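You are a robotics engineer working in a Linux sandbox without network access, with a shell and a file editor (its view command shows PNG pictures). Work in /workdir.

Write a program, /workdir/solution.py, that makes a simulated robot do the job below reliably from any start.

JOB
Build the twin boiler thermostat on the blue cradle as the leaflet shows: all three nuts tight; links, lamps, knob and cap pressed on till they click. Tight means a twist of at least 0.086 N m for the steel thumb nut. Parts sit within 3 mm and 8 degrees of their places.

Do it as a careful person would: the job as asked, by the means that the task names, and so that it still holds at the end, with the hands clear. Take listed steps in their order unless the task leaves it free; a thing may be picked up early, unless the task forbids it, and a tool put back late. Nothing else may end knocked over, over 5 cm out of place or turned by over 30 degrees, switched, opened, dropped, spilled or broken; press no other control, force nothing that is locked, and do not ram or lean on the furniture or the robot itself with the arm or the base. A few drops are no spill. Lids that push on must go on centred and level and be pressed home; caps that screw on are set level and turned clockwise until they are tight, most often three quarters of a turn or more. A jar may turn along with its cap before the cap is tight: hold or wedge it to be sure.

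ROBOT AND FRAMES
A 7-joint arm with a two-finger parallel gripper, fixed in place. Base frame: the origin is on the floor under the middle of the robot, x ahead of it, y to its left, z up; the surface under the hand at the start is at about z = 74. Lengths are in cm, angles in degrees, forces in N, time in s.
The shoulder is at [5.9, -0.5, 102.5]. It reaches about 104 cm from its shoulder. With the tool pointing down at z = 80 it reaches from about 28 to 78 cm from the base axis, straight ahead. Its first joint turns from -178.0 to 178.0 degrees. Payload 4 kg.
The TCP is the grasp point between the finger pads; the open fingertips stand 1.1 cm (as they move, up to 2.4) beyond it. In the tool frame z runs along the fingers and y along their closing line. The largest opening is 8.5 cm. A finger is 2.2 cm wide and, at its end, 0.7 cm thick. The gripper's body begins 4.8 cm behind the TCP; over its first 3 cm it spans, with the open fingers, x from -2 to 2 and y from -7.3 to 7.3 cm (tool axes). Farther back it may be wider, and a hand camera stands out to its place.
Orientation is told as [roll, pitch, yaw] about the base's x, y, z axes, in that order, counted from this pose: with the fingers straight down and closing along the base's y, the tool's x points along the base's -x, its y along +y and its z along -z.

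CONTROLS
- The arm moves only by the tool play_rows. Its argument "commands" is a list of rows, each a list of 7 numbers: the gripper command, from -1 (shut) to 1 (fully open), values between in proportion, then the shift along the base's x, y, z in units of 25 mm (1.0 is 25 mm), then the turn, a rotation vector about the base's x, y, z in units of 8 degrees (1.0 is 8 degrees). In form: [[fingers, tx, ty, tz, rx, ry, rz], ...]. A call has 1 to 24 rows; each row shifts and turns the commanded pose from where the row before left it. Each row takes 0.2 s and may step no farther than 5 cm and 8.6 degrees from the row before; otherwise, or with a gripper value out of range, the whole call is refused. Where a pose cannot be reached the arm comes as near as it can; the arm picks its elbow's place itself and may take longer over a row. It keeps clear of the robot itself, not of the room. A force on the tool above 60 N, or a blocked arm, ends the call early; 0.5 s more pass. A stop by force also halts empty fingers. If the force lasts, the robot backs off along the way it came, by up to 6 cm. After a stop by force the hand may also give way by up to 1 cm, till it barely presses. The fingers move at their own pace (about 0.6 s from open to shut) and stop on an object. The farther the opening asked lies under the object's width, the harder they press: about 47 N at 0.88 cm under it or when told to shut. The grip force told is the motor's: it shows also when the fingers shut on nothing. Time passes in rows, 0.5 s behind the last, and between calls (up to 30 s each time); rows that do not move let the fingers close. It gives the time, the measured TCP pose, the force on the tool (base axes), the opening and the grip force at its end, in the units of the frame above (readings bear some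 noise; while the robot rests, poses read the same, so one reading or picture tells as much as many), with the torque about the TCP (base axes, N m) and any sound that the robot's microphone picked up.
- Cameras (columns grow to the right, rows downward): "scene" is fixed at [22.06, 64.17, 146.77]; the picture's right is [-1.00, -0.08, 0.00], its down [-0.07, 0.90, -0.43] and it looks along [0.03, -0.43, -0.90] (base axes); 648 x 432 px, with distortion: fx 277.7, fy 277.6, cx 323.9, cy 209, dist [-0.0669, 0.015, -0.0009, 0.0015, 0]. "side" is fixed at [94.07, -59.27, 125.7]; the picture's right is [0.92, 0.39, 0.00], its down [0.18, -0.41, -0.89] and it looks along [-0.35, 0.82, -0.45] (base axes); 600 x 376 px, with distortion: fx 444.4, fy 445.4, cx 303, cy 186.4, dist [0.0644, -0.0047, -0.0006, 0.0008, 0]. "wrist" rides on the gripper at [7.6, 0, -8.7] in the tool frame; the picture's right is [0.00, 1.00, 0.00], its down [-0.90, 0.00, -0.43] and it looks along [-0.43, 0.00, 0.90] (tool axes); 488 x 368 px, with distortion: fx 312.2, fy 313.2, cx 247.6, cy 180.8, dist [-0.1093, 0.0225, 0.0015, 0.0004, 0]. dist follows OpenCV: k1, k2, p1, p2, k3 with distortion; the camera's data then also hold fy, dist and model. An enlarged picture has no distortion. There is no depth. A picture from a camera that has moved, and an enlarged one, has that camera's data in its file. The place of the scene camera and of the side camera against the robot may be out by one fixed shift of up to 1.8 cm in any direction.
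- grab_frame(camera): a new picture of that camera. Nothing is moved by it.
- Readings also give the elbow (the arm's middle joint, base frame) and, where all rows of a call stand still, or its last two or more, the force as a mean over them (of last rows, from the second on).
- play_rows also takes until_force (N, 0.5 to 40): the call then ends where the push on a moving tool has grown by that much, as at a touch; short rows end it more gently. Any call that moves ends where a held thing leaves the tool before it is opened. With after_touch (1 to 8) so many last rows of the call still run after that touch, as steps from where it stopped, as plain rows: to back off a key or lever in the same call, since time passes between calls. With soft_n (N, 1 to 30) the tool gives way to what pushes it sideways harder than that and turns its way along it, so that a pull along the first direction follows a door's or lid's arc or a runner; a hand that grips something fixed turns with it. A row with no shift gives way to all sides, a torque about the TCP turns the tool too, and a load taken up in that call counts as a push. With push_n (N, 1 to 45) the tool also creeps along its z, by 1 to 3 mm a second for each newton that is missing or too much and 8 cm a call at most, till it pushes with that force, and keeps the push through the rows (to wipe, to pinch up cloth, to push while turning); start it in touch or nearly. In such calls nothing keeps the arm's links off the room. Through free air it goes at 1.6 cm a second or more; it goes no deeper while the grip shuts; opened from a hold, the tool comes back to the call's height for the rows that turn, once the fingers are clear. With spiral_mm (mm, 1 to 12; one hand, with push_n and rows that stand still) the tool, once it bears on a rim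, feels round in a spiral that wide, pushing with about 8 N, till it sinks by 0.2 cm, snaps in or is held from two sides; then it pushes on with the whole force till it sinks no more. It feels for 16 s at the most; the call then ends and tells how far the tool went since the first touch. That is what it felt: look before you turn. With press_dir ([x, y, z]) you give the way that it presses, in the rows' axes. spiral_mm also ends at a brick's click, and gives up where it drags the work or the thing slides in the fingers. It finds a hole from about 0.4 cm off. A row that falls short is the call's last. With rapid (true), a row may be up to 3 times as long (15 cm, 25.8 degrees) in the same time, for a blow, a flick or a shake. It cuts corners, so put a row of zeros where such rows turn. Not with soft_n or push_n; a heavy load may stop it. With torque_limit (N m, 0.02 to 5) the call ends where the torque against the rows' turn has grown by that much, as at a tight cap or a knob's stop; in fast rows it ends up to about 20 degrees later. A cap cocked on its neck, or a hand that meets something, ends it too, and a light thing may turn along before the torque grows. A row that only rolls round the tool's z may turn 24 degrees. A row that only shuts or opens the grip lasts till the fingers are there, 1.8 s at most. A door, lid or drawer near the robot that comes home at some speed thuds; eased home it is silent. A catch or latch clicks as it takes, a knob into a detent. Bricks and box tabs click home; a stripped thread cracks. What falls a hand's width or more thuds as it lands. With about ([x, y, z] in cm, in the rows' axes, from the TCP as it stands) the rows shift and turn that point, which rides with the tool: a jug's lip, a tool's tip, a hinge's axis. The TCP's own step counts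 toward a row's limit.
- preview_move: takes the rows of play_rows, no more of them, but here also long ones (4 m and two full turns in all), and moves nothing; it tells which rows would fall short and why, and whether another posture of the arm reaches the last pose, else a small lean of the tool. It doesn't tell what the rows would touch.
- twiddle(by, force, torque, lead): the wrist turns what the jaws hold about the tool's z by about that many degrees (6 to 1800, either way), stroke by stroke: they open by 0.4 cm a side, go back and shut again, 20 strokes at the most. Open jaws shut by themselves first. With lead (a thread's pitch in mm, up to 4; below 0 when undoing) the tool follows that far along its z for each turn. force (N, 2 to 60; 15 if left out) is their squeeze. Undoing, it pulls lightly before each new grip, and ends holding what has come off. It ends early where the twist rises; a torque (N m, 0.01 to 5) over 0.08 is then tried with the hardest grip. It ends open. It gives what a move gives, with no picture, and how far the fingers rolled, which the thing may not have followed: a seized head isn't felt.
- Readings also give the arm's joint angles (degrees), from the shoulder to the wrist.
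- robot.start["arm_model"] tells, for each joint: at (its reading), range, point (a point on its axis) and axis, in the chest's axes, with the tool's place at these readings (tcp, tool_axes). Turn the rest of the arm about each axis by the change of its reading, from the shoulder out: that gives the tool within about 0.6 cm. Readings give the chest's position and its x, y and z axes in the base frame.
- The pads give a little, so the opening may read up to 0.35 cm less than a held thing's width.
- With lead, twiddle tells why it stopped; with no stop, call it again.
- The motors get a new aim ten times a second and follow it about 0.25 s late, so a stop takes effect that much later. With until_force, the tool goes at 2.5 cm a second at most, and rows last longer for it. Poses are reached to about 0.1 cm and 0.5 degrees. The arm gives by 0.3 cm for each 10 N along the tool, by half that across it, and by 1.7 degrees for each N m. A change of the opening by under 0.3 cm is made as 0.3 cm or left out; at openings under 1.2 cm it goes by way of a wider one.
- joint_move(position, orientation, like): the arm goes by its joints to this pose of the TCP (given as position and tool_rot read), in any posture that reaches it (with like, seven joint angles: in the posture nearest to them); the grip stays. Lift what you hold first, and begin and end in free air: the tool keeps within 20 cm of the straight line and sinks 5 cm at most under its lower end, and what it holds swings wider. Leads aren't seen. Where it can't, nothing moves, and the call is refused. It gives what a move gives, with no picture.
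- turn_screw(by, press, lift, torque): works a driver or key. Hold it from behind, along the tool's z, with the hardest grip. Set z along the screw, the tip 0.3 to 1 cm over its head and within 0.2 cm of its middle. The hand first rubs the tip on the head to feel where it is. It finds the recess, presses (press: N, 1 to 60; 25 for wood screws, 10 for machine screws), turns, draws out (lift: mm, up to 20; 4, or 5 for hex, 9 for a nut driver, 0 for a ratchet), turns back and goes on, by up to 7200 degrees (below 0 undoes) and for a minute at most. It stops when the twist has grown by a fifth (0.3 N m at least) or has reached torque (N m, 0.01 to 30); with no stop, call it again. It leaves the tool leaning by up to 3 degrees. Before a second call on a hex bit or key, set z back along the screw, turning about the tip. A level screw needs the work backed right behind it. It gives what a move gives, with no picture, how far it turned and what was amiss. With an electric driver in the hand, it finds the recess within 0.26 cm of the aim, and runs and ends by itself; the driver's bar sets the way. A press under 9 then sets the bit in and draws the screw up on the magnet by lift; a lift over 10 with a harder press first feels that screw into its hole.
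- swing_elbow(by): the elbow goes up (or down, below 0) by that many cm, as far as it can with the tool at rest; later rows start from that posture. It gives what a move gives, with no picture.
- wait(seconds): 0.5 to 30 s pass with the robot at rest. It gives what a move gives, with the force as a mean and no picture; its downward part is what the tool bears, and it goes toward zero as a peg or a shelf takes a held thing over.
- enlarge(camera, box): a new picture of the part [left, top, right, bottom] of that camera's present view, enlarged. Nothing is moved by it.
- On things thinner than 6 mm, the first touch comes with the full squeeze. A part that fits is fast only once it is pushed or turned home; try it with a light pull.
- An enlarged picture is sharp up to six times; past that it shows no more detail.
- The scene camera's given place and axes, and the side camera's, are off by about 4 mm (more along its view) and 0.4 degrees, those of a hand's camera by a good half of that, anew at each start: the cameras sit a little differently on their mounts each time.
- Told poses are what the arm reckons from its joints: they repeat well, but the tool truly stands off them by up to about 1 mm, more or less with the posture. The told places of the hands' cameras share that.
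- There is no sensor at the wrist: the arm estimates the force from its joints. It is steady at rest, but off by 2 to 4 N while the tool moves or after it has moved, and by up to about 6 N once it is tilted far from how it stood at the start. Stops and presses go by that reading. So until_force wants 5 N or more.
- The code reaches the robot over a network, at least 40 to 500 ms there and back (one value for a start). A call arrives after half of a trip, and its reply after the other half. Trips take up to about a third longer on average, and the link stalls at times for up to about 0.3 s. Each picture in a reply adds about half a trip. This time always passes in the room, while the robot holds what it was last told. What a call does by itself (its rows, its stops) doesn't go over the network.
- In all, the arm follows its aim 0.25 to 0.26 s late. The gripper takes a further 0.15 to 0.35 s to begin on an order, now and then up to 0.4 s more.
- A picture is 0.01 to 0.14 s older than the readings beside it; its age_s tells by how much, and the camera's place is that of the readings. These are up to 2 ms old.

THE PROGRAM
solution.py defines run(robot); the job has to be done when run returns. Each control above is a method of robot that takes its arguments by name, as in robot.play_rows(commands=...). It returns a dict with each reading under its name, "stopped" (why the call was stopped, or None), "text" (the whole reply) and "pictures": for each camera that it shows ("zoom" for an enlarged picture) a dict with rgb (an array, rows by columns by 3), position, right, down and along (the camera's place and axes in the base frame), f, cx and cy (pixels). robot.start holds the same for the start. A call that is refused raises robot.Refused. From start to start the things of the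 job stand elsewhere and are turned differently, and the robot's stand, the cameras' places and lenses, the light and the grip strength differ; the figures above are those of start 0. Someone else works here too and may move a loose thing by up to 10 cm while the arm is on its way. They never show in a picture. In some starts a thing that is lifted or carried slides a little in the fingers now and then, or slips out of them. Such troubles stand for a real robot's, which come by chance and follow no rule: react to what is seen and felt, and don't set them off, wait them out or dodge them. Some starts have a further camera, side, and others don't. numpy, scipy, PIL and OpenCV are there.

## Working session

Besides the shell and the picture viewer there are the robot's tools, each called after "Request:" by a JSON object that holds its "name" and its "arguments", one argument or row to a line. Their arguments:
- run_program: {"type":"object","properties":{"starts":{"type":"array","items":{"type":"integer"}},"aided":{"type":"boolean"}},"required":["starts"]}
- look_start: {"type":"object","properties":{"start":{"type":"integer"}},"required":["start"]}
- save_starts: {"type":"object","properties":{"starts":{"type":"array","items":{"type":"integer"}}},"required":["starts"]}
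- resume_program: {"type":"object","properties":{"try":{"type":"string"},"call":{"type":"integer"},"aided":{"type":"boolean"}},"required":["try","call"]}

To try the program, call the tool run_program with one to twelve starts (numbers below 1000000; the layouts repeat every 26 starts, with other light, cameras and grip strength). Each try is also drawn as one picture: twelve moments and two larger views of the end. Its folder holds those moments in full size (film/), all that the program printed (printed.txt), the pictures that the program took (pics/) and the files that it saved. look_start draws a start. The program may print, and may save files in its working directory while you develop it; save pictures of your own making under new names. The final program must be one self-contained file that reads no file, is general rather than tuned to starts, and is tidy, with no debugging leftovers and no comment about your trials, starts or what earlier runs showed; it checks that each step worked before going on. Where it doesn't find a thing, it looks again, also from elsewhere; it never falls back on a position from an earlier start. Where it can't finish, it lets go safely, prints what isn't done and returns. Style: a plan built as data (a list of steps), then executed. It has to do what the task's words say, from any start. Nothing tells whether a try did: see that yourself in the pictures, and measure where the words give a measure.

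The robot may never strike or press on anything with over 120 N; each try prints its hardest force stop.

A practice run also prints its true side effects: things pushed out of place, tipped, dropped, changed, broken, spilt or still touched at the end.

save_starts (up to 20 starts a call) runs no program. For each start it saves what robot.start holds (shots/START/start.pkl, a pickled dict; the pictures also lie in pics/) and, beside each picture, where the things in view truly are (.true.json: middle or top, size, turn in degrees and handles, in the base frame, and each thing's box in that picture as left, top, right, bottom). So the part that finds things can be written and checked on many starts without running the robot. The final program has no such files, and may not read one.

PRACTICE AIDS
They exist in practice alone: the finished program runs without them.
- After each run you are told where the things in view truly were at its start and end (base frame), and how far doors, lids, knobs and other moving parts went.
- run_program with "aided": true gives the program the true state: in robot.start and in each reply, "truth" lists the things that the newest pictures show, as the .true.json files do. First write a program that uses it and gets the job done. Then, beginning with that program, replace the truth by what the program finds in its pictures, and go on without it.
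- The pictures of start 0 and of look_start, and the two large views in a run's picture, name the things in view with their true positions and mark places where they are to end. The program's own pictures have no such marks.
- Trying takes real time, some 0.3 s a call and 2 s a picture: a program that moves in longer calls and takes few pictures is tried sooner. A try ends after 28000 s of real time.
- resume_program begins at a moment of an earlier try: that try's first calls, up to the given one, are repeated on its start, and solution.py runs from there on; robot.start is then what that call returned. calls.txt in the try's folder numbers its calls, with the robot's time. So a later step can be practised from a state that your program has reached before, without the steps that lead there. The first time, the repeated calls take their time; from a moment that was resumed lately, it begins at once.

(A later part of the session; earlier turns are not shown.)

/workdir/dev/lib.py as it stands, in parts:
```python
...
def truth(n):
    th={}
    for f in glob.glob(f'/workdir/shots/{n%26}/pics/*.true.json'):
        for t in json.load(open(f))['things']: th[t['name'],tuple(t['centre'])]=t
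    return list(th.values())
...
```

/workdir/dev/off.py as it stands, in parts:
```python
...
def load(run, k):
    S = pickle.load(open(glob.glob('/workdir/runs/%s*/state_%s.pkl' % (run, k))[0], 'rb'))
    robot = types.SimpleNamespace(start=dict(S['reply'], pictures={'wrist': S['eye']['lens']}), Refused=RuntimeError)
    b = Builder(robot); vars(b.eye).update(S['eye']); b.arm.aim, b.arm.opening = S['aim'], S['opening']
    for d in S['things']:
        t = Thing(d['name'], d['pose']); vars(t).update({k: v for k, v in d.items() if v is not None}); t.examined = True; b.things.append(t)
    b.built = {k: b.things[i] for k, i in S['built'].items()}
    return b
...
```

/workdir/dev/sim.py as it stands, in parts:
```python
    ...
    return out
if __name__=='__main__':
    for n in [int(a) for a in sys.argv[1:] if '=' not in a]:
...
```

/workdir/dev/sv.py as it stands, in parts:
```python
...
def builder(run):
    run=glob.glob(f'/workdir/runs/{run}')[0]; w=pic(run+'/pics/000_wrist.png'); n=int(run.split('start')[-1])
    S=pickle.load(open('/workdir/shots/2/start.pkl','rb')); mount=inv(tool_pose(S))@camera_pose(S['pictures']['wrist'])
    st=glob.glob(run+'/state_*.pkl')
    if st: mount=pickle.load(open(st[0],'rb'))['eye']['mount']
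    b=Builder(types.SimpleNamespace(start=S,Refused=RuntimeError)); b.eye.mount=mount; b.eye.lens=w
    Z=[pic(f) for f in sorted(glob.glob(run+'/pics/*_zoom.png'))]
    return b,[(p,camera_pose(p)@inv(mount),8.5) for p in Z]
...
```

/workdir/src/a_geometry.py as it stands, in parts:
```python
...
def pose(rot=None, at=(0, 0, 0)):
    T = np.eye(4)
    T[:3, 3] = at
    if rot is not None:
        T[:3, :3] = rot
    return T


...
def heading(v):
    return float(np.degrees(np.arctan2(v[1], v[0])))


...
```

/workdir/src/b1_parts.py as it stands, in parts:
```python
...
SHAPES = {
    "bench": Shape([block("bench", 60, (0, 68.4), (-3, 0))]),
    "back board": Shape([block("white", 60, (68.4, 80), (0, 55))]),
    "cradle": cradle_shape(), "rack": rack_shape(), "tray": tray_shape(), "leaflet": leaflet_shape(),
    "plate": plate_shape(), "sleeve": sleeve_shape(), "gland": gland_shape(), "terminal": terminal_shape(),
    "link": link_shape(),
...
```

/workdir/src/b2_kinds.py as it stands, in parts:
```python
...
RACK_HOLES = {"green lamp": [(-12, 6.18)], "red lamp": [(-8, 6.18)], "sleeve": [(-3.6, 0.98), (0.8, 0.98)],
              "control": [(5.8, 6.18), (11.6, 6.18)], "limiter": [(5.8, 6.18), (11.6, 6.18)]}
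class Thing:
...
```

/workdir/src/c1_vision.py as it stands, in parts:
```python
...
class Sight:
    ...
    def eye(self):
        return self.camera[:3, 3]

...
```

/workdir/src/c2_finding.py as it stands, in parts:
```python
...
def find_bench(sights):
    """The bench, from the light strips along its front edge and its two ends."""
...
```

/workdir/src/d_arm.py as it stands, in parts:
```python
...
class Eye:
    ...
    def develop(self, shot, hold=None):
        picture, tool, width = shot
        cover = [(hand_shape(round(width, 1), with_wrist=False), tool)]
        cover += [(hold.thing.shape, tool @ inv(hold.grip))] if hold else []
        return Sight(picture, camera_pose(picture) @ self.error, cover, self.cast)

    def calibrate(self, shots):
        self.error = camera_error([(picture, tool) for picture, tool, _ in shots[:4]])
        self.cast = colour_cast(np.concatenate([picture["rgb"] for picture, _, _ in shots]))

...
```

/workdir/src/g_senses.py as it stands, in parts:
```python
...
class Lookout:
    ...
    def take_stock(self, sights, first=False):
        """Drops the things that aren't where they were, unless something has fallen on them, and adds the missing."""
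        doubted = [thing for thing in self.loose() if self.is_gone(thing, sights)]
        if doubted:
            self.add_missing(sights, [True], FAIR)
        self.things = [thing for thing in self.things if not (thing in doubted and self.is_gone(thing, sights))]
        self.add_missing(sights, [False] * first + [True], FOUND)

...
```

View /workdir/v.png

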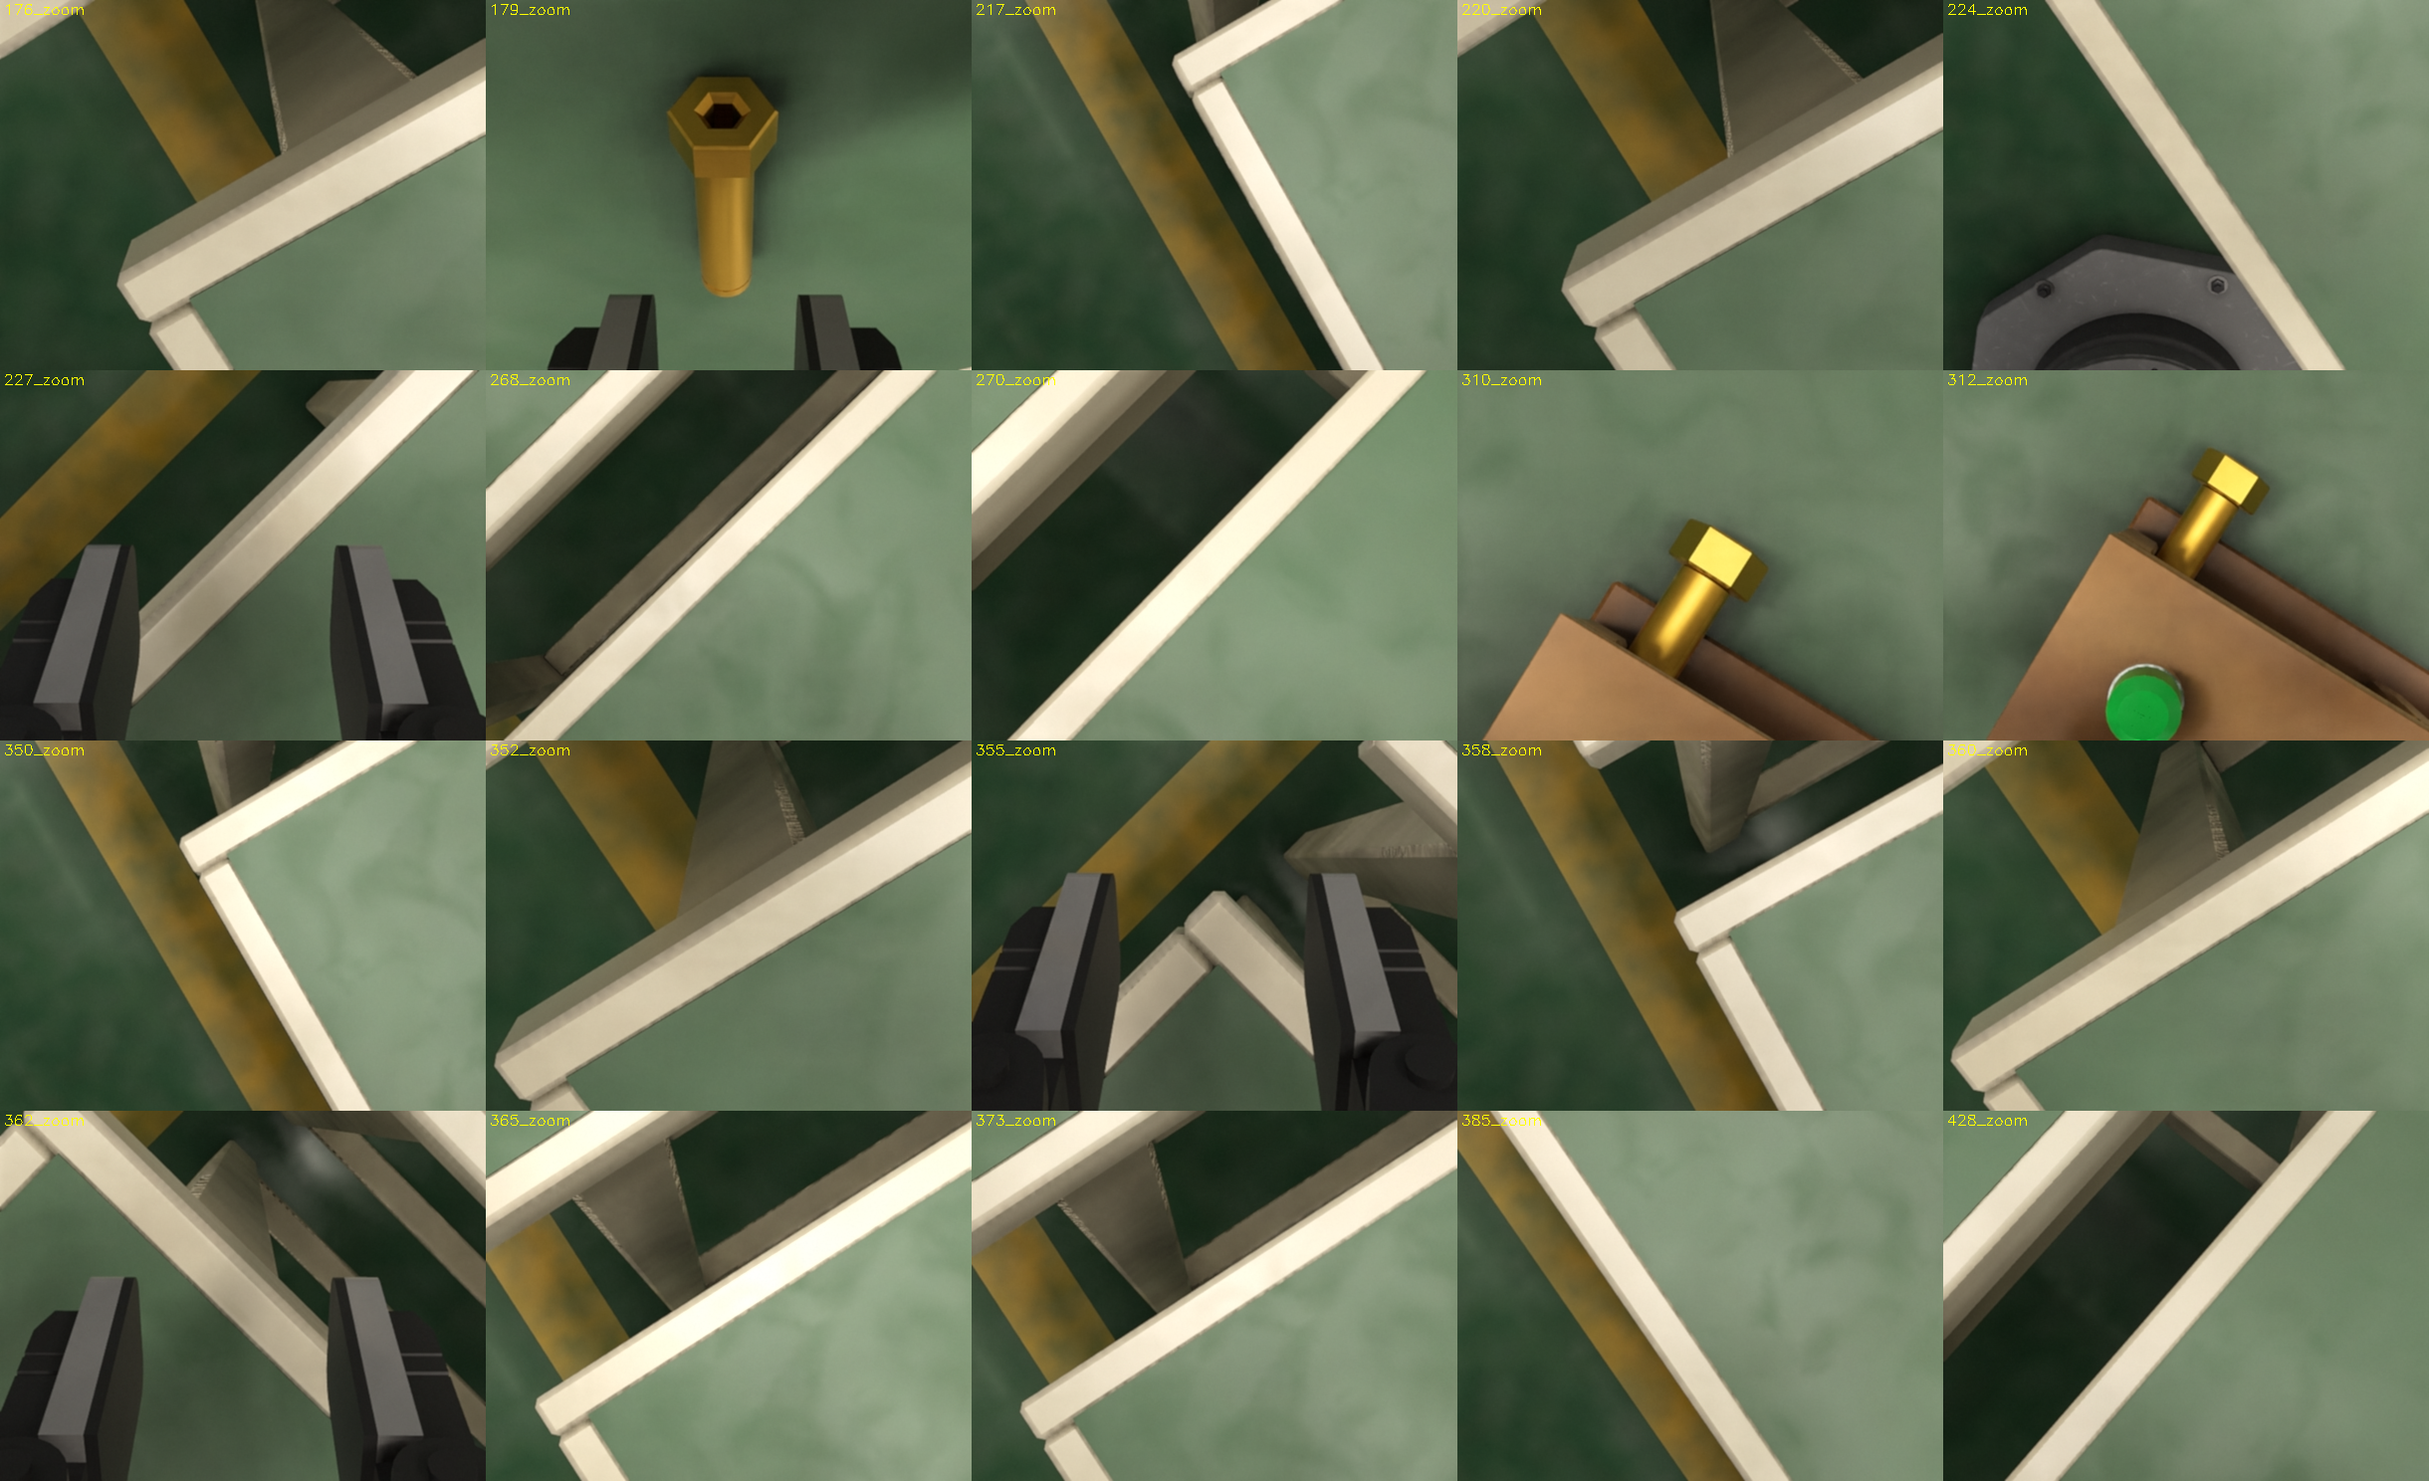

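```bash
cd /workdir; cat > dev/c67.py <<'EOF'
from dev.sv import *
import time, os
b,shots=builder('063_start67'); b.eye.calibrate(shots[:21:3])
names=[os.path.basename(f)[:3] for f in sorted(glob.glob('/workdir/runs/063_start67/pics/*_zoom.png'))]
if not os.path.exists('/workdir/dev/c67.pkl'):
    sights=[b.eye.develop(s) for s in shots[:21]]
    b.things=[find_bench(sights[::3])]; b.take_stock(sights,True)
    pickle.dump([(t.name,t.pose) for t in b.things],open('/workdir/dev/c67.pkl','wb'))
def reset(*but):
    b.things=[Thing(n,T) for n,T in pickle.load(open('/workdir/dev/c67.pkl','rb')) if n not in but]; b.mirages=[]
def S(n): return b.eye.develop(shots[names.index('%03d'%n)])
if __name__=='__main__':
    reset()
    for t in b.things: print(t.name,t.pose[:3,3].round(1),round(heading(t.pose[:2,0]),1),t.pose[2,2].round(2))
    print(b.eye.cast)
EOF
time python3 -m dev.c67; cat dev/lib.py | head -60; grep -n '"bench"' src/*.py | head -20
```

```text
bench [29.  21.9 74. ] -45.0 1.0
cradle [45.2 38.2 74. ] -45.0 1.0
tray [62.7  9.4 74. ] -46.1 1.0
rack [34.  64.4 74. ] -54.2 1.0
leaflet [60.9 49.4 74.2] -45.9 1.0
hood [60.7 35.3 74. ] -55.8 1.0
plate [14.1 49.8 74. ] -56.0 1.0
control [26.6 47.1 76.1] 38.5 0.02
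limiter [27.2 63.1 75.7] 76.7 -0.0
bar [27.5 53.1 74. ] -35.0 1.0
sleeve [45.7 50.6 74. ] -51.7 1.0
sleeve [26.8 75.  74.6] -56.0 0.05
knob [63.5  7.3 74.4] -46.1 1.0
link [54.7 15.5 74.4] -45.9 1.0
link [58.1 12.  74.4] -46.1 1.0
terminal [62.8 16.4 74.4] -45.9 1.0
terminal [59.4 20.  74.4] -46.4 1.0
gland [66.3 12.8 74.4] -45.7 1.0
gland [70.1  8.8 74.4] -46.3 1.0
green lamp [27.  74.1 80.2] -46.1 1.0
red lamp [29.3 70.9 80.2] -46.1 1.0
cap [66.8  0.8 74.4] -46.1 1.0
nut [56.1  7.2 74.4] -46.1 1.0
nut [60.   3.3 74.4] -46.1 1.0
nut [52.4 11.2 74.4] -46.1 1.0
[0.   0.01]
import sys,glob,pickle,json,time,os
sys.path.insert(0,'/workdir')
from dev_common import load,montage,proj,rectify
for _f in sorted(glob.glob('/workdir/src/*.py')): exec(compile(open(_f).read(),_f,'exec'))
np.set_printoptions(precision=2,suppress=True,linewidth=170)
def place(x,y,z,yaw): return shift(x,y,z)@turn(Z,yaw)
def overlay(s,things,gain=1.3,scale=1,others=True):
    im=(255*(s.rgb[...,::-1]/255.)**(1/gain)).astype(np.uint8).copy()
    if scale!=1: im=cv2.resize(im,None,fx=scale,fy=scale,interpolation=cv2.INTER_CUBIC)
    for k,(sh,T) in enumerate(things):
        if not s.shows(apply(T,sh.points)).any(): continue
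        o=outline(sh,T,s,things[:k]+things[k+1:] if others else [],700)
        for u,v in np.round((o.pixels+.5)*scale-.5).astype(int): im[v,u:u+2]=(255,255,0)
    return im
def truth(n):
    th={}
    for f in glob.glob(f'/workdir/shots/{n%26}/pics/*.true.json'):
        for t in json.load(open(f))['things']: th[t['name'],tuple(t['centre'])]=t
    return list(th.values())
NAMES={'back plate':'plate','brass immersion sleeve':'sleeve','control thermostat':'control','safety limiter':'limiter','clamp bar':'bar','terminal block':'terminal','cable gland':'gland','housing hood':'hood','link plug':'link','steel thumb nut':'nut','setting knob':'knob'}
SURVEYS={0:'009_start0',3:'010_start3',**{n:f'011_start{n}' for n in (5,8,9,12,14,17,22,23)}}
def survey(n,tags=('wide',)):
    D=[p for p in load(f'/workdir/runs/{SURVEYS[n]}/survey.pkl') if p['tag'] in tags]
    cast=colour_cast(np.concatenate([p['rgb'] for p in D]))
    E=camera_error([(p,p['tool']) for p in load(f'/workdir/runs/{SURVEYS[n]}/survey.pkl') if p['tag']=='wide'][:4])
    return [Sight(p,camera_pose(p)@E,[(hand_shape(8.5,False),p['tool'])],cast) for p in D]
def refs(n): return [Thing(*a) for a in pickle.load(open('/workdir/dev/ref.pkl','rb'))[n]]
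src/b1_parts.py:144:    "bench": Shape([block("bench", 60, (0, 68.4), (-3, 0))]),
src/b2_kinds.py:23:    "bench": Kind(1, 1, decks=[0.0]), "cradle": Kind(1, 2, decks=[0.8, 6.2]), "tray": Kind(1, 2, decks=[0.4]),
src/c1_vision.py:7:    "bench": ((-0.1, -0.17), (-0.25, -0.3), 3.7, 5.2), "blue": ((-0.15, 0.15), (-0.55, 0.45), 3.5, 5.1),
src/c2_finding.py:15:    step, half = 0.4, SHAPES["bench"].high[0] - 0.6
src/c2_finding.py:31:    return Thing("bench", max(options, key=lambda option: option[0])[1])
src/c2_finding.py:67:    solids = [(thing, solid) for thing in things for solid in thing.shape.solids if solid.colour != "bench"]
src/c2_finding.py:125:        strange = [s.unexplained * (1 - s.likeness("bench")) for s in sights]
src/c2_finding.py:195:        around.append(np.maximum(sight.likeness("bench"), 1 - sight.unexplained)[far & ~near & sight.open])
real	0m28.765s
user	0m27.145s
sys	0m0.582s
```

```bash
cd /workdir; sed -n 1,348p src/e_planning.py
```

```text
# ---------------------------------------------------------------------------------------------
# Choosing grips, places to regrip, and routes
# ---------------------------------------------------------------------------------------------
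SPARE = 1.0          # how much wider than a thing the fingers open round it
REGRIP = 6.0         # the cost of putting a thing down to take it anew
Grips = namedtuple("Grips", "poses widths costs")


@functools.lru_cache(maxsize=None)
def swept_hand(width):
    """The room that the hand takes as it shuts on that width."""
    reach = shift(z=fingertip(width) - fingertip(width + SPARE))
    return Shape([s.placed(reach) for s in fingers(width + SPARE) + pads(width + SPARE)] + pads(width) + WRIST)


@functools.lru_cache(maxsize=None)
def feelers(shape):
    """A few points of the hand that stand for all of it in a quick test, the foremost first."""
    points = np.vstack([shape.points, shape.wire[shape.wire[:, 2] > -9]])
    points = points[np.argsort(-points[:, 2] - 0.7 * np.abs(points[:, 0]), kind="stable")]
    return points[spaced(points * np.where(points[:, 2:] > -2, 1, 0.4), 0.6, 170)].astype(np.float32)


def blocked(hand, poses, obstacles, room):
    """For many tool poses, a quick test of whether the hand runs into something."""
    hit = np.zeros(len(poses), bool)
    for shape, T in obstacles:
        reach = shape.radius + 7 + 2 * (apply(T, shape.points)[:, 2].max() - TABLE)
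        near = ~hit & (np.linalg.norm(poses[:, :3, 3] - apply(T, shape.middle), axis=1) < reach)
        if not near.any():
            continue
        points = apply((inv(T) @ poses[near]).astype(np.float32), feelers(hand))
        close = ((points > shape.low - room) & (points < shape.high + room)).all(-1)
        if close.any():
            close[close] = shape.distance(points[close]) < room
            hit[near] = close.any(1)
    return hit


def bites(face, tool, centre):
    """Places of the pad's tip (across, along) on a face, each with the cost of its hold."""
    axes = [np.linspace(a, b, int((b - a) / 0.12) + 1) for a, b in face]
    x, _, z = ((np.array(list(itertools.product(*axes))) - face.mean(1)) @ tool).T
    weight = ((centre - face.mean(1)) @ tool)[[0, 2]]
    for across in (0, -0.6, 0.6, -2, 2, -4, 4, -8, 8):
        band = np.abs(x - across) < 1.1
        for along in z[band].min() + np.array([0.4, 0.6, 0.8, 1.0, 1.3, 1.7, 2.2, 2.8, 3.4]) if band.any() else ():
            out_x, out_z = np.abs(x - across) - 0.61, z - along + 0.49
            depth = 0.49 - np.hypot(out_x.clip(0), out_z.clip(0)) - np.maximum(out_x, out_z).clip(None, 0)
            if depth.max() > 0.3 and along < z[band].max() + 0.9:
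                touch = np.c_[x, z][depth > 0]
                spread = 0.15 + norm(touch.std(0))
                yield across, along, (0.4 / depth.max() + 0.3 / spread + 0.25 * norm(touch.mean(0) - weight) / spread
                                      + abs(touch[:, 0].mean() - across))


@functools.lru_cache(maxsize=None)
def grips(name):
    """All ways to hold a thing, as tool poses in its frame; its twins give the rest."""
    found = []
    for axis, width, face, toll in KINDS[name].pinches:
        closing, poses, costs = Y if axis is None else axis, [], []
        for tilt in range(-180, 180, 15):
            along = apply(turn(closing, tilt), X if closing[2] else -Z)
            tool = np.c_[np.cross(closing, along), closing, along]
            for across, depth, cost in bites(face, tool, mass_centre(name)):
                poses.append(pose(tool, face.mean(1) + tool @ [across, 0, depth - fingertip(width)]))
                costs.append(cost + toll)
        for spin in range(0, 360 // len(twins(name)), 15 if axis is None else 180):
            middle = shift(*face.mean(1))
            turned = middle @ turn(Z, spin) @ inv(middle) @ np.array(poses)
            free = ~blocked(hand_shape(width + 0.3), shift(z=TABLE) @ turned, [(SHAPES[name], shift(z=TABLE))], 0.03)
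            found.append((turned[free], np.full(free.sum(), width), np.array(costs)[free]))
    return Grips(*map(np.concatenate, zip(*found)))


def efforts(name, held, at, obstacles, lean=None):
    """The cost, by twin and grip, of holding a thing at a pose; a seat allows the tool a given lean."""
    tools = (at @ twins(name))[:, None] @ held.poses
    tilt = np.degrees(np.arccos(np.clip(-tools[..., 2, 2], -1, 1)))
    cost = np.where(tilt < (lean or 76), (tilt / (lean / 2 if lean else 50)) ** 2, np.inf)
    for width in set(held.widths):
        hand, live = swept_hand(width), np.isfinite(cost) & (held.widths == width)
        poses = tools[live]
        extra = 2 * strain(poses)
        extra[(poses[:, 2, :3] @ hand.points.T).min(1, initial=9) + poses[:, 2, 3] < TABLE + 0.1] = np.inf
        free = np.isfinite(extra)
        extra[free] += np.where(blocked(hand, poses[free], obstacles, 0.08), np.inf, 0)
        cost[live] += extra
    return cost


def room(shape, T, obstacles, far=1.0):
    """The least room round a shape at a pose."""
    far = min(far, lowest(shape, T) - TABLE)
    for obstacle in obstacles:
        far = gap((shape, T), obstacle, far) if far > 0 else far
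    return far


def crowding(tool, width, obstacles, stroke):
    """The exact cost of what stands near the hand, as it comes along its axis and leaves upward."""
    least = 0.4
    for T in (tool, tool @ shift(z=-1.5), tool @ shift(z=-4), moved(tool, 1.5 * Z), moved(tool, stroke * Z)):
        least = room(swept_hand(width), T, obstacles, least)
        if least < 0.08 or not np.isfinite(strain(T)):
            return np.inf
    return 3 * (0.4 - least)


def holders(thing, things):
    """The things in whose holes a thing stands, or on whose pins."""
    return [t for t in things if t is not thing and (t.built_in or t.name == "rack") and abs(thing.pose[2, 2]) > 0.9
            and gap((thing.shape, thing.pose), (t.shape, t.pose)) < -0.15]


def depth_in(thing, things):
    """How far a thing must rise to be free of its holders."""
    return max([0] + [t.pose[2, 3] + t.shape.high[2] - lowest(thing.shape, thing.pose) for t in holders(thing, things)])


def way_out(thing, things, tool=None, width=None):
    """The shifts that lift a thing to where nothing is over it, or None if it is shut in."""
    if holders(thing, things):
        return [(depth_in(thing, things) + 1.5) * thing.pose[:3, 2] * np.sign(thing.pose[2, 2])]
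    movers = [(thing.shape, thing.pose)] + ([] if tool is None else [(hand_shape(width), tool)])
    pairs = [(shape, T, other, gap((shape, T), other)) for shape, T in movers
             for other in bodies(things, [thing]) if gap((shape, moved(T, 3 * Z)), other, 6) < 6]
    sidesteps = itertools.product((1, 2, 3.5), (0.5, 1.5, 2.5, 4), range(0, 360, 30))
    asides = [apply(turn(Z, bearing), [far, 0, lift]) for far, lift, bearing in [(0, 0.5, 0), *sidesteps]]
    for most, aside in itertools.product((0.5, 0.05), asides):
        way = [aside * [k, k, 1] for k in (1, 0.5)] + [lift * Z for lift in np.arange(aside[2], 0, -1)]
        way += [aside + rise * Z for rise in (3, 2, 1, 0.5, 4, 5, 6)]
        if all(gap((shape, moved(T, by)), other) > min(now - 0.1 + 0.15 * max(norm(by) - 1, 0), most)
               for by in way for shape, T, other, now in pairs):
            return [aside[2] * Z, aside, aside + Z]
    return None


class Place(namedtuple("Place", "spot stroke lean holder sweep drop toll", defaults=[None, None, 0, 0.0, 0.0])):
    """Where to put a thing: on the bench or on a holder.

    The stroke is how far above its spot the thing starts to meet what is there, and it may fall
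    by the drop. The tool may lean by so much, and must be free to turn the thing by the sweep.
    """

    @property
    def pose(self):
        return self.holder.pose @ self.spot if self.holder else self.spot


def stations(thing, things):
    """Free places on the bench and in the rack where a thing can be let go."""
    name, shape, others = thing.name, thing.shape, bodies(things, [thing])

    def toll(T):
        """What it costs to put the thing down as it was put down before."""
        return sum(2.0 * same_side_up(name, T, old) + 4.0 * (distance(T, old) < 3 and angle(T[:3, 2], old[:3, 2]) < 20)
                   for old in thing.put_down)

    grid = np.array([(x, y, TABLE + 0.15) for x in range(-20, 90, 2) for y in range(-30, 90, 2)], float)
    free = np.min([s.distance(apply(inv(T), grid)) for s, T in others] + [inland(grid, things) - 6], axis=0)
    worth = (np.minimum(free, shape.radius + 6) - 0.12 * np.abs(np.linalg.norm((grid - SHOULDER)[:, :2], axis=1) - 56)
             - 0.03 * np.linalg.norm(grid - thing.middle, axis=1))
    grid = grid[np.argsort(-worth)]
    places = []
    for (x, y, _), rest in itertools.product(grid[spaced(grid, 5, 6 if shape.radius > 8 else 2)], rests(name)):
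        period = 360 // len(twins(name)) if abs(rest.pose[2, 2]) > 0.99 else 360
        for yaw in range(0, period, 15 if shape.radius > 8 else 30):
            T = turn(Z, yaw) @ rest.pose
            T = moved(T, [x, y, TABLE] - apply(T, shape.middle) * [1, 1, 0])
            if (min(gap((shape, T), other, 1.5) for other in others) > 1.2
                    and inland(apply(T, shape.points[::4]), things).min() > 4):
                drop = min(0.02 * rest.steadiness, 0.5)
                places.append(Place(T, 0.0, drop=drop, toll=1 + 15 / rest.steadiness + toll(T)))
    for rack in (t for t in things if t.name == "rack"):
        for x, z in RACK_HOLES.get(name, ()):
            for yaw in range(0, 360 // len(twins(name)), 90):
                spot = shift(x, 0, z) @ turn(Z, yaw)
                if room(shape, rack.pose @ shift(z=0.5) @ spot, bodies(things, [thing, rack])) > 0.3:
                    stroke = rack.shape.high[2] - lowest(shape, spot)
                    places.append(Place(spot, stroke, holder=rack, drop=0.3, toll=toll(rack.pose @ spot)))
    return places


def alike(A, B, degrees):
    """Whether two tool poses point and close nearly alike."""
    return angle(A[:3, 2], B[:3, 2]) < degrees and abs(A[:3, 1] @ B[:3, 1]) > np.cos(np.radians(degrees))


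class Prospects:
    """Where a thing can go next on its way to a seat, and what each grip is worth for that."""

    def __init__(self, thing, things, seat, detours):
        self.thing, self.obstacles, self.grips = thing, bodies(things, [thing]), grips(thing.name)
        self.places = [seat] * bool(seat) + detours
        self.costs = np.array([self.efforts(place, place.drop, place is seat or place.holder) for place in self.places])
        self.costs = self.costs.reshape(-1, len(self.grips.costs))
        self.onward = tolls = np.array([place.toll for place in self.places])
        if seat and detours:
            taking = np.array([self.efforts(place, 0.0, True) for place in detours]) + self.grips.costs
            self.onward = np.r_[0, np.full(len(detours), np.inf)]
            for _ in range(4):
                self.onward[1:] = REGRIP + tolls[1:] + (taking + self.worth()).min(1)

    def efforts(self, place, drop, crowded):
        obstacles = self.obstacles if crowded else []
        return efforts(self.thing.name, self.grips, shift(z=drop) @ place.pose, obstacles, place.lean).min(0)

    def worth(self):
        return (self.costs + self.onward[:, None]).min(0, initial=np.inf)

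    def best_place(self, grip, width, hints=None, drop=0.0):
        """The cheapest place for the thing held like this, as (cost, place, the thing's pose there).

        The thing may be let go higher than its place allows by the drop.
        """
        name, held = self.thing.name, Grips(grip[None], np.array([width]), None)
        hints = self.onward if hints is None else hints + self.onward
        best, tries = (np.inf, None, None), 0
        for k in np.argsort(hints):
            place = self.places[k]
            if hints[k] >= best[0] or tries > 12:
                break
            above = shift(z=place.drop + drop)
            costs = efforts(name, held, above @ place.pose, [], place.lean and place.lean + 10)[:, 0] + self.onward[k]
            for twin in np.argsort(costs):
                if costs[twin] < best[0]:
                    T, tries = place.pose @ twins(name)[twin], tries + 0.25
                    tools = [above @ T @ turn(Z, -a) @ grip for a in range(0, place.sweep + 1, 50)]
                    cost = costs[twin] + max(crowding(tool, width, self.obstacles, place.stroke + 1.5) + strain(tool)
                                             for tool in tools)
                    best = min(best, (cost, place, T), key=lambda option: option[0])
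        return best

    def best_grip(self, stroke, shunned=()):
        """The cheapest way to take the thing, as (cost, grip, width)."""
        thing, held = self.thing, self.grips
        now = efforts(thing.name, held, thing.pose, self.obstacles) + held.costs
        hopes = now + self.worth()
        best, verdicts, checks = (np.inf, None, None), {}, 0
        for twin, g in zip(*np.unravel_index(np.argsort(hopes, axis=None)[:6000], hopes.shape)):
            if hopes[twin, g] >= best[0] - 0.2 or checks > (150 if np.isfinite(best[0]) else 1500):
                break
            grip, width = twins(thing.name)[twin] @ held.poses[g], held.widths[g]
            if verdicts.get(g) == np.inf or any(alike(thing.pose @ grip, T, 6 + 6 * len(shunned)) for T in shunned):
                continue
            cost, checks = now[twin, g] + crowding(thing.pose @ grip, width, self.obstacles, stroke), checks + 1
            if cost < best[0] and g not in verdicts:
                fits = gap((hand_shape(width + 0.3), grip), (thing.shape, np.eye(4))) > 0.03
                verdicts[g] = self.best_place(grip, width, self.costs[:, g])[0] if fits else np.inf
            if cost < best[0]:
                best = min(best, (cost + verdicts[g], grip, width), key=lambda option: option[0])
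        return best


@functools.lru_cache(maxsize=None)
def hand_slants(spin_step):
    """Many orientations of the tool, and what each costs."""
    angles = list(itertools.product(range(0, 71, 10), range(0, 360, 15), range(0, 360, spin_step)))
    return (np.array([turn(Z, bearing) @ turn(Y, tilt) @ DOWN @ turn(Z, spin) for tilt, bearing, spin in angles]),
            np.array([(tilt / 40) ** 2 + 0.3 * bool(spin % 180) for tilt, _, spin in angles]))


def feasible(hand, tools, pains, thing, obstacles):
    """Of tool poses at a thing, those that the arm reaches and that leave room; the easiest come first."""
    pains = pains + 2 * strain(tools) + strain(shift(z=2) @ tools)
    tools = tools[np.argsort(pains)[:np.isfinite(pains).sum()]]
    tools = tools[(tools[:, 2, :3] @ hand.points.T).min(1, initial=9) + tools[:, 2, 3] > TABLE + 0.15]
    tools = tools[~blocked(hand, tools, obstacles, 0.15)]
    return tools[~blocked(hand, tools @ shift(z=-0.4), [(thing.shape, thing.pose)], 0.05)]


def holds_on_top(thing, opening, obstacles):
    """Poses in which both fingertips bear on a thing's top, over its foot."""
    hand, shape, T = hand_shape(opening), thing.shape, thing.pose
    corners, centre = apply(T, shape.points), apply(T, mass_centre(thing.name))
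    foot = cv2.convexHull(corners[corners[:, 2] < corners[:, 2].min() + 0.45, :2].astype(np.float32))
    points = apply(T, shape.skin[0][shape.skin[1] @ T[2, :3] > 0.9])
    inside = np.array([cv2.pointPolygonTest(foot, (x, y), True) for x, y, _ in points])
    costs = 0.1 * np.linalg.norm(points - centre, axis=1) - 3 * inside.clip(None, 1 + opening / 4)
    order = [k for k in np.argsort(costs) if inside[k] > opening / 4 - 0.3]
    order = [order[i] for i in spaced(points[order], 0.2 + shape.radius / 8, 8)]
    tools, pains = [], []
    for R, pain in zip(*hand_slants(180 if opening else 45)):
        tips = apply(R, hand.points)
        tips = tips[tips[:, 2] < tips[:, 2].min() + 0.05]
        for k in order:
            if not opening or shape.distance(apply(inv(T), tips - tips.mean(0) + points[k] - 0.3 * Z)).max() < -0.2:
                tools.append(moved(R, points[k] - tips.mean(0)))
                pains.append(costs[k] + pain + 8 * abs(R[2, 1]))
    return feasible(hand, np.reshape(tools, (-1, 4, 4)), np.array(pains), thing, obstacles)


def holds_behind(thing, direction, obstacles):
    """Poses in which the shut fingertips stand behind a thing, ready to push it in a level direction."""
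    hand, (turns, costs), frame = hand_shape(0.0), hand_slants(45), np.c_[direction, np.cross(Z, direction), Z]
    body = apply(thing.pose, thing.shape.skin[0]) @ frame
    middle, floor, top = apply(thing.pose, mass_centre(thing.name)) @ frame[:, 1], body[:, 2].min(), body[:, 2].max()
    tips = apply(turns, hand.wire[hand.wire[:, 2] > fingertip(0) - 2][::2]) @ frame
    sole, tools, pains = tips[..., 2].min(1), [], []
    for rise in (0.25, min(0.62 * (top - floor), 1.5)):
        front = np.where(tips[..., 2] < sole[:, None] + top - floor - rise, tips[..., 0], -np.inf)
        lead = front > front.max(1, keepdims=True) - 0.25
        rear = body[(np.abs(body[:, 1] - middle) < 1.1) & (body[:, 2] > floor + rise), 0].min(initial=body[:, 0].max())
        for aside in (0, -0.7, 0.7):
            across = middle + aside - (tips[..., 1] * lead).sum(1) / lead.sum(1)
            tools.append(turns.copy())
            tools[-1][:, :3, 3] = np.c_[rear - 0.15 - front.max(1), across, floor + rise - sole] @ frame.T
            pains.append(costs + 0.5 * rise + abs(aside))
    tools = feasible(hand, np.concatenate(tools), np.concatenate(pains), thing, obstacles)
    return tools[~blocked(hand, tools @ shift(z=-3), [(thing.shape, thing.pose), *obstacles], 0.1)]


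def hardship(name, T, obstacles, tries=0):
    """The cost of taking a thing at a pose, by the quick test or by so many exact ones.

    Where it cannot be taken, the cost falls toward the middle of the arm's reach.
    """
    held = grips(name)
    costs = efforts(name, held, T, obstacles) + held.costs
    best = zip(*np.unravel_index(np.argsort(costs, axis=None)[:tries], costs.shape))
    exact = [costs[twin, g] + crowding(T @ twins(name)[twin] @ held.poses[g], held.widths[g], obstacles, 1.5)
             for twin, g in best if np.isfinite(costs[twin, g])]
    return min(*(exact or [costs.min()]), 30 + abs(norm(T[:3, 3] - SHOULDER) - 65) / 2)


def slides(thing, things, curls):
    """The free ways for a thing to slide, straight or turning by so many degrees a cm, as motions a cm apart."""
    shape, T = thing.shape, moved(thing.pose, 0.1 * Z)
    floors = [(other, min(gap((shape, T), other), 0.5) - 0.15) for other in bodies(things, [thing])]
    for curl, bearing in itertools.product(curls, range(0, 360, 20 if any(curls) else 10)):
        way = [np.eye(4)]
        for far in range(1, 25 if any(curls) else 16):
            motion = moved(spun(np.eye(4), curl * far * Z, thing.middle), apply(turn(Z, bearing), far * X))
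            if (inland(apply(motion, thing.middle), things) < min(5, inland(thing.middle, things))
                    or any(gap((shape, motion @ T), other) < least - 0.03 * far for other, least in floors)):
                break
            way = way + [motion]
            if far in (2, 3, 5, 8, 11, 15, 19, 24):
                yield way, curl


Drag = namedtuple("Drag", "tool opening way pressing")
```

```bash
cd /workdir; python3 - <<'EOF'
from dev.lib import *
for t in truth(15):
    if 'sleeve' in t['name'] or 'rack' in t['name']: print(t)
print(RACK_HOLES); print(SHAPES['rack'].low,SHAPES['rack'].high, SHAPES['sleeve'].low,SHAPES['sleeve'].high)
EOF
grep -n '"rack"' -A8 src/b1_parts.py | head -30; grep -n '"sleeve"' -A4 src/b1_parts.py src/b2_kinds.py | head -40; python3 mont.py 3 runs/063_start67/pics/{000_scene,000_side,014_zoom,019_zoom,020_zoom,021_zoom,023_zoom,024_zoom,025_zoom}.png
```

```text
{'name': 'brass immersion sleeve', 'centre': [45.8, 50.7, 77.0], 'size': [2.0, 1.7, 6.1], 'yaw': -111.0, 'tilt': 0, 'foot_top_z': [74.0, 80.1], 'box': [275, 204, 285, 220]}
{'name': 'brass immersion sleeve', 'centre': [29.3, 76.7, 75.1], 'size': [2.0, 1.7, 6.1], 'yaw': -65.0, 'tilt': 95, 'foot_top_z': [73.6, 76.7], 'box': [172, 295, 182, 304]}
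{'green lamp': [(-12, 6.18)], 'red lamp': [(-8, 6.18)], 'sleeve': [(-3.6, 0.98), (0.8, 0.98)], 'control': [(5.8, 6.18), (11.6, 6.18)], 'limiter': [(5.8, 6.18), (11.6, 6.18)]}
[-14.42  -3.5    0.  ] [14.42  3.5   6.18] [-0.99 -0.86  0.  ] [0.99 0.86 6.08]
146:    "cradle": cradle_shape(), "rack": rack_shape(), "tray": tray_shape(), "leaflet": leaflet_shape(),
147-    "plate": plate_shape(), "sleeve": sleeve_shape(), "gland": gland_shape(), "terminal": terminal_shape(),
148-    "link": link_shape(),
149-    "control": thermostat_shape("pink", [rod("brass", [(0.5, 2), (0.5, 3.42), (0.44, 3.48)]),
150-                                         rod("brass", [(0.3, 2), (0.3, 5.93), (0.2, 6.05)], sides=16)]),
151-    "limiter": thermostat_shape("cream", [rod("steel", [(0.5, 2), (0.5, 5.4), (0.44, 5.46)]),
152-                                          rod("red", [(0.224, 5), (0.224, 5.93)], sides=14)]),
153-    "bar": Shape([block("brown", 4.4, 1.0, (0, 0.79))],
154-                 [mark(circle(r, z, (x, 0)), s * Z) for x, r in ((-2.9, 0.574), (0, 0.293), (2.9, 0.574))
src/b1_parts.py:147:    "plate": plate_shape(), "sleeve": sleeve_shape(), "gland": gland_shape(), "terminal": terminal_shape(),
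src/b1_parts.py-148-    "link": link_shape(),
src/b1_parts.py-149-    "control": thermostat_shape("pink", [rod("brass", [(0.5, 2), (0.5, 3.42), (0.44, 3.48)]),
src/b1_parts.py-150-                                         rod("brass", [(0.3, 2), (0.3, 5.93), (0.2, 6.05)], sides=16)]),
src/b1_parts.py-151-    "limiter": thermostat_shape("cream", [rod("steel", [(0.5, 2), (0.5, 5.4), (0.44, 5.46)]),
--
src/b2_kinds.py:32:    "sleeve": Kind(2, 6, [pinch(Y, 1.72, xs=0.5, zs=(5.2, 6.05)), pinch(None, 1.18, zs=(0.2, 5.2))]),
src/b2_kinds.py-33-    "knob": Kind(1, 0, [pinch(None, 2.38, zs=(0.25, 1.77)), pinch(None, 3.6, zs=(0, 0.25))], dial=True),
src/b2_kinds.py-34-    "link": Kind(2, 2, [pinch(Y, 2.6, xs=0.55, zs=(0, 1.47)), pinch(X, 1.11, ys=1.3, zs=(0, 1.47))], [1.53],
src/b2_kinds.py-35-                 turned_over="nearly"),
src/b2_kinds.py-36-    "terminal": Kind(2, 2, [pinch(Y, 3.61, xs=0.6, zs=(0.1, 1.7)), pinch(X, 1.42, ys=1.7, zs=(0.1, 1.7))], [1.8]),
--
src/b2_kinds.py:44:RACK_HOLES = {"green lamp": [(-12, 6.18)], "red lamp": [(-8, 6.18)], "sleeve": [(-3.6, 0.98), (0.8, 0.98)],
src/b2_kinds.py-45-              "control": [(5.8, 6.18), (11.6, 6.18)], "limiter": [(5.8, 6.18), (11.6, 6.18)]}
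src/b2_kinds.py-46-
src/b2_kinds.py-47-
src/b2_kinds.py-48-class Thing:
```

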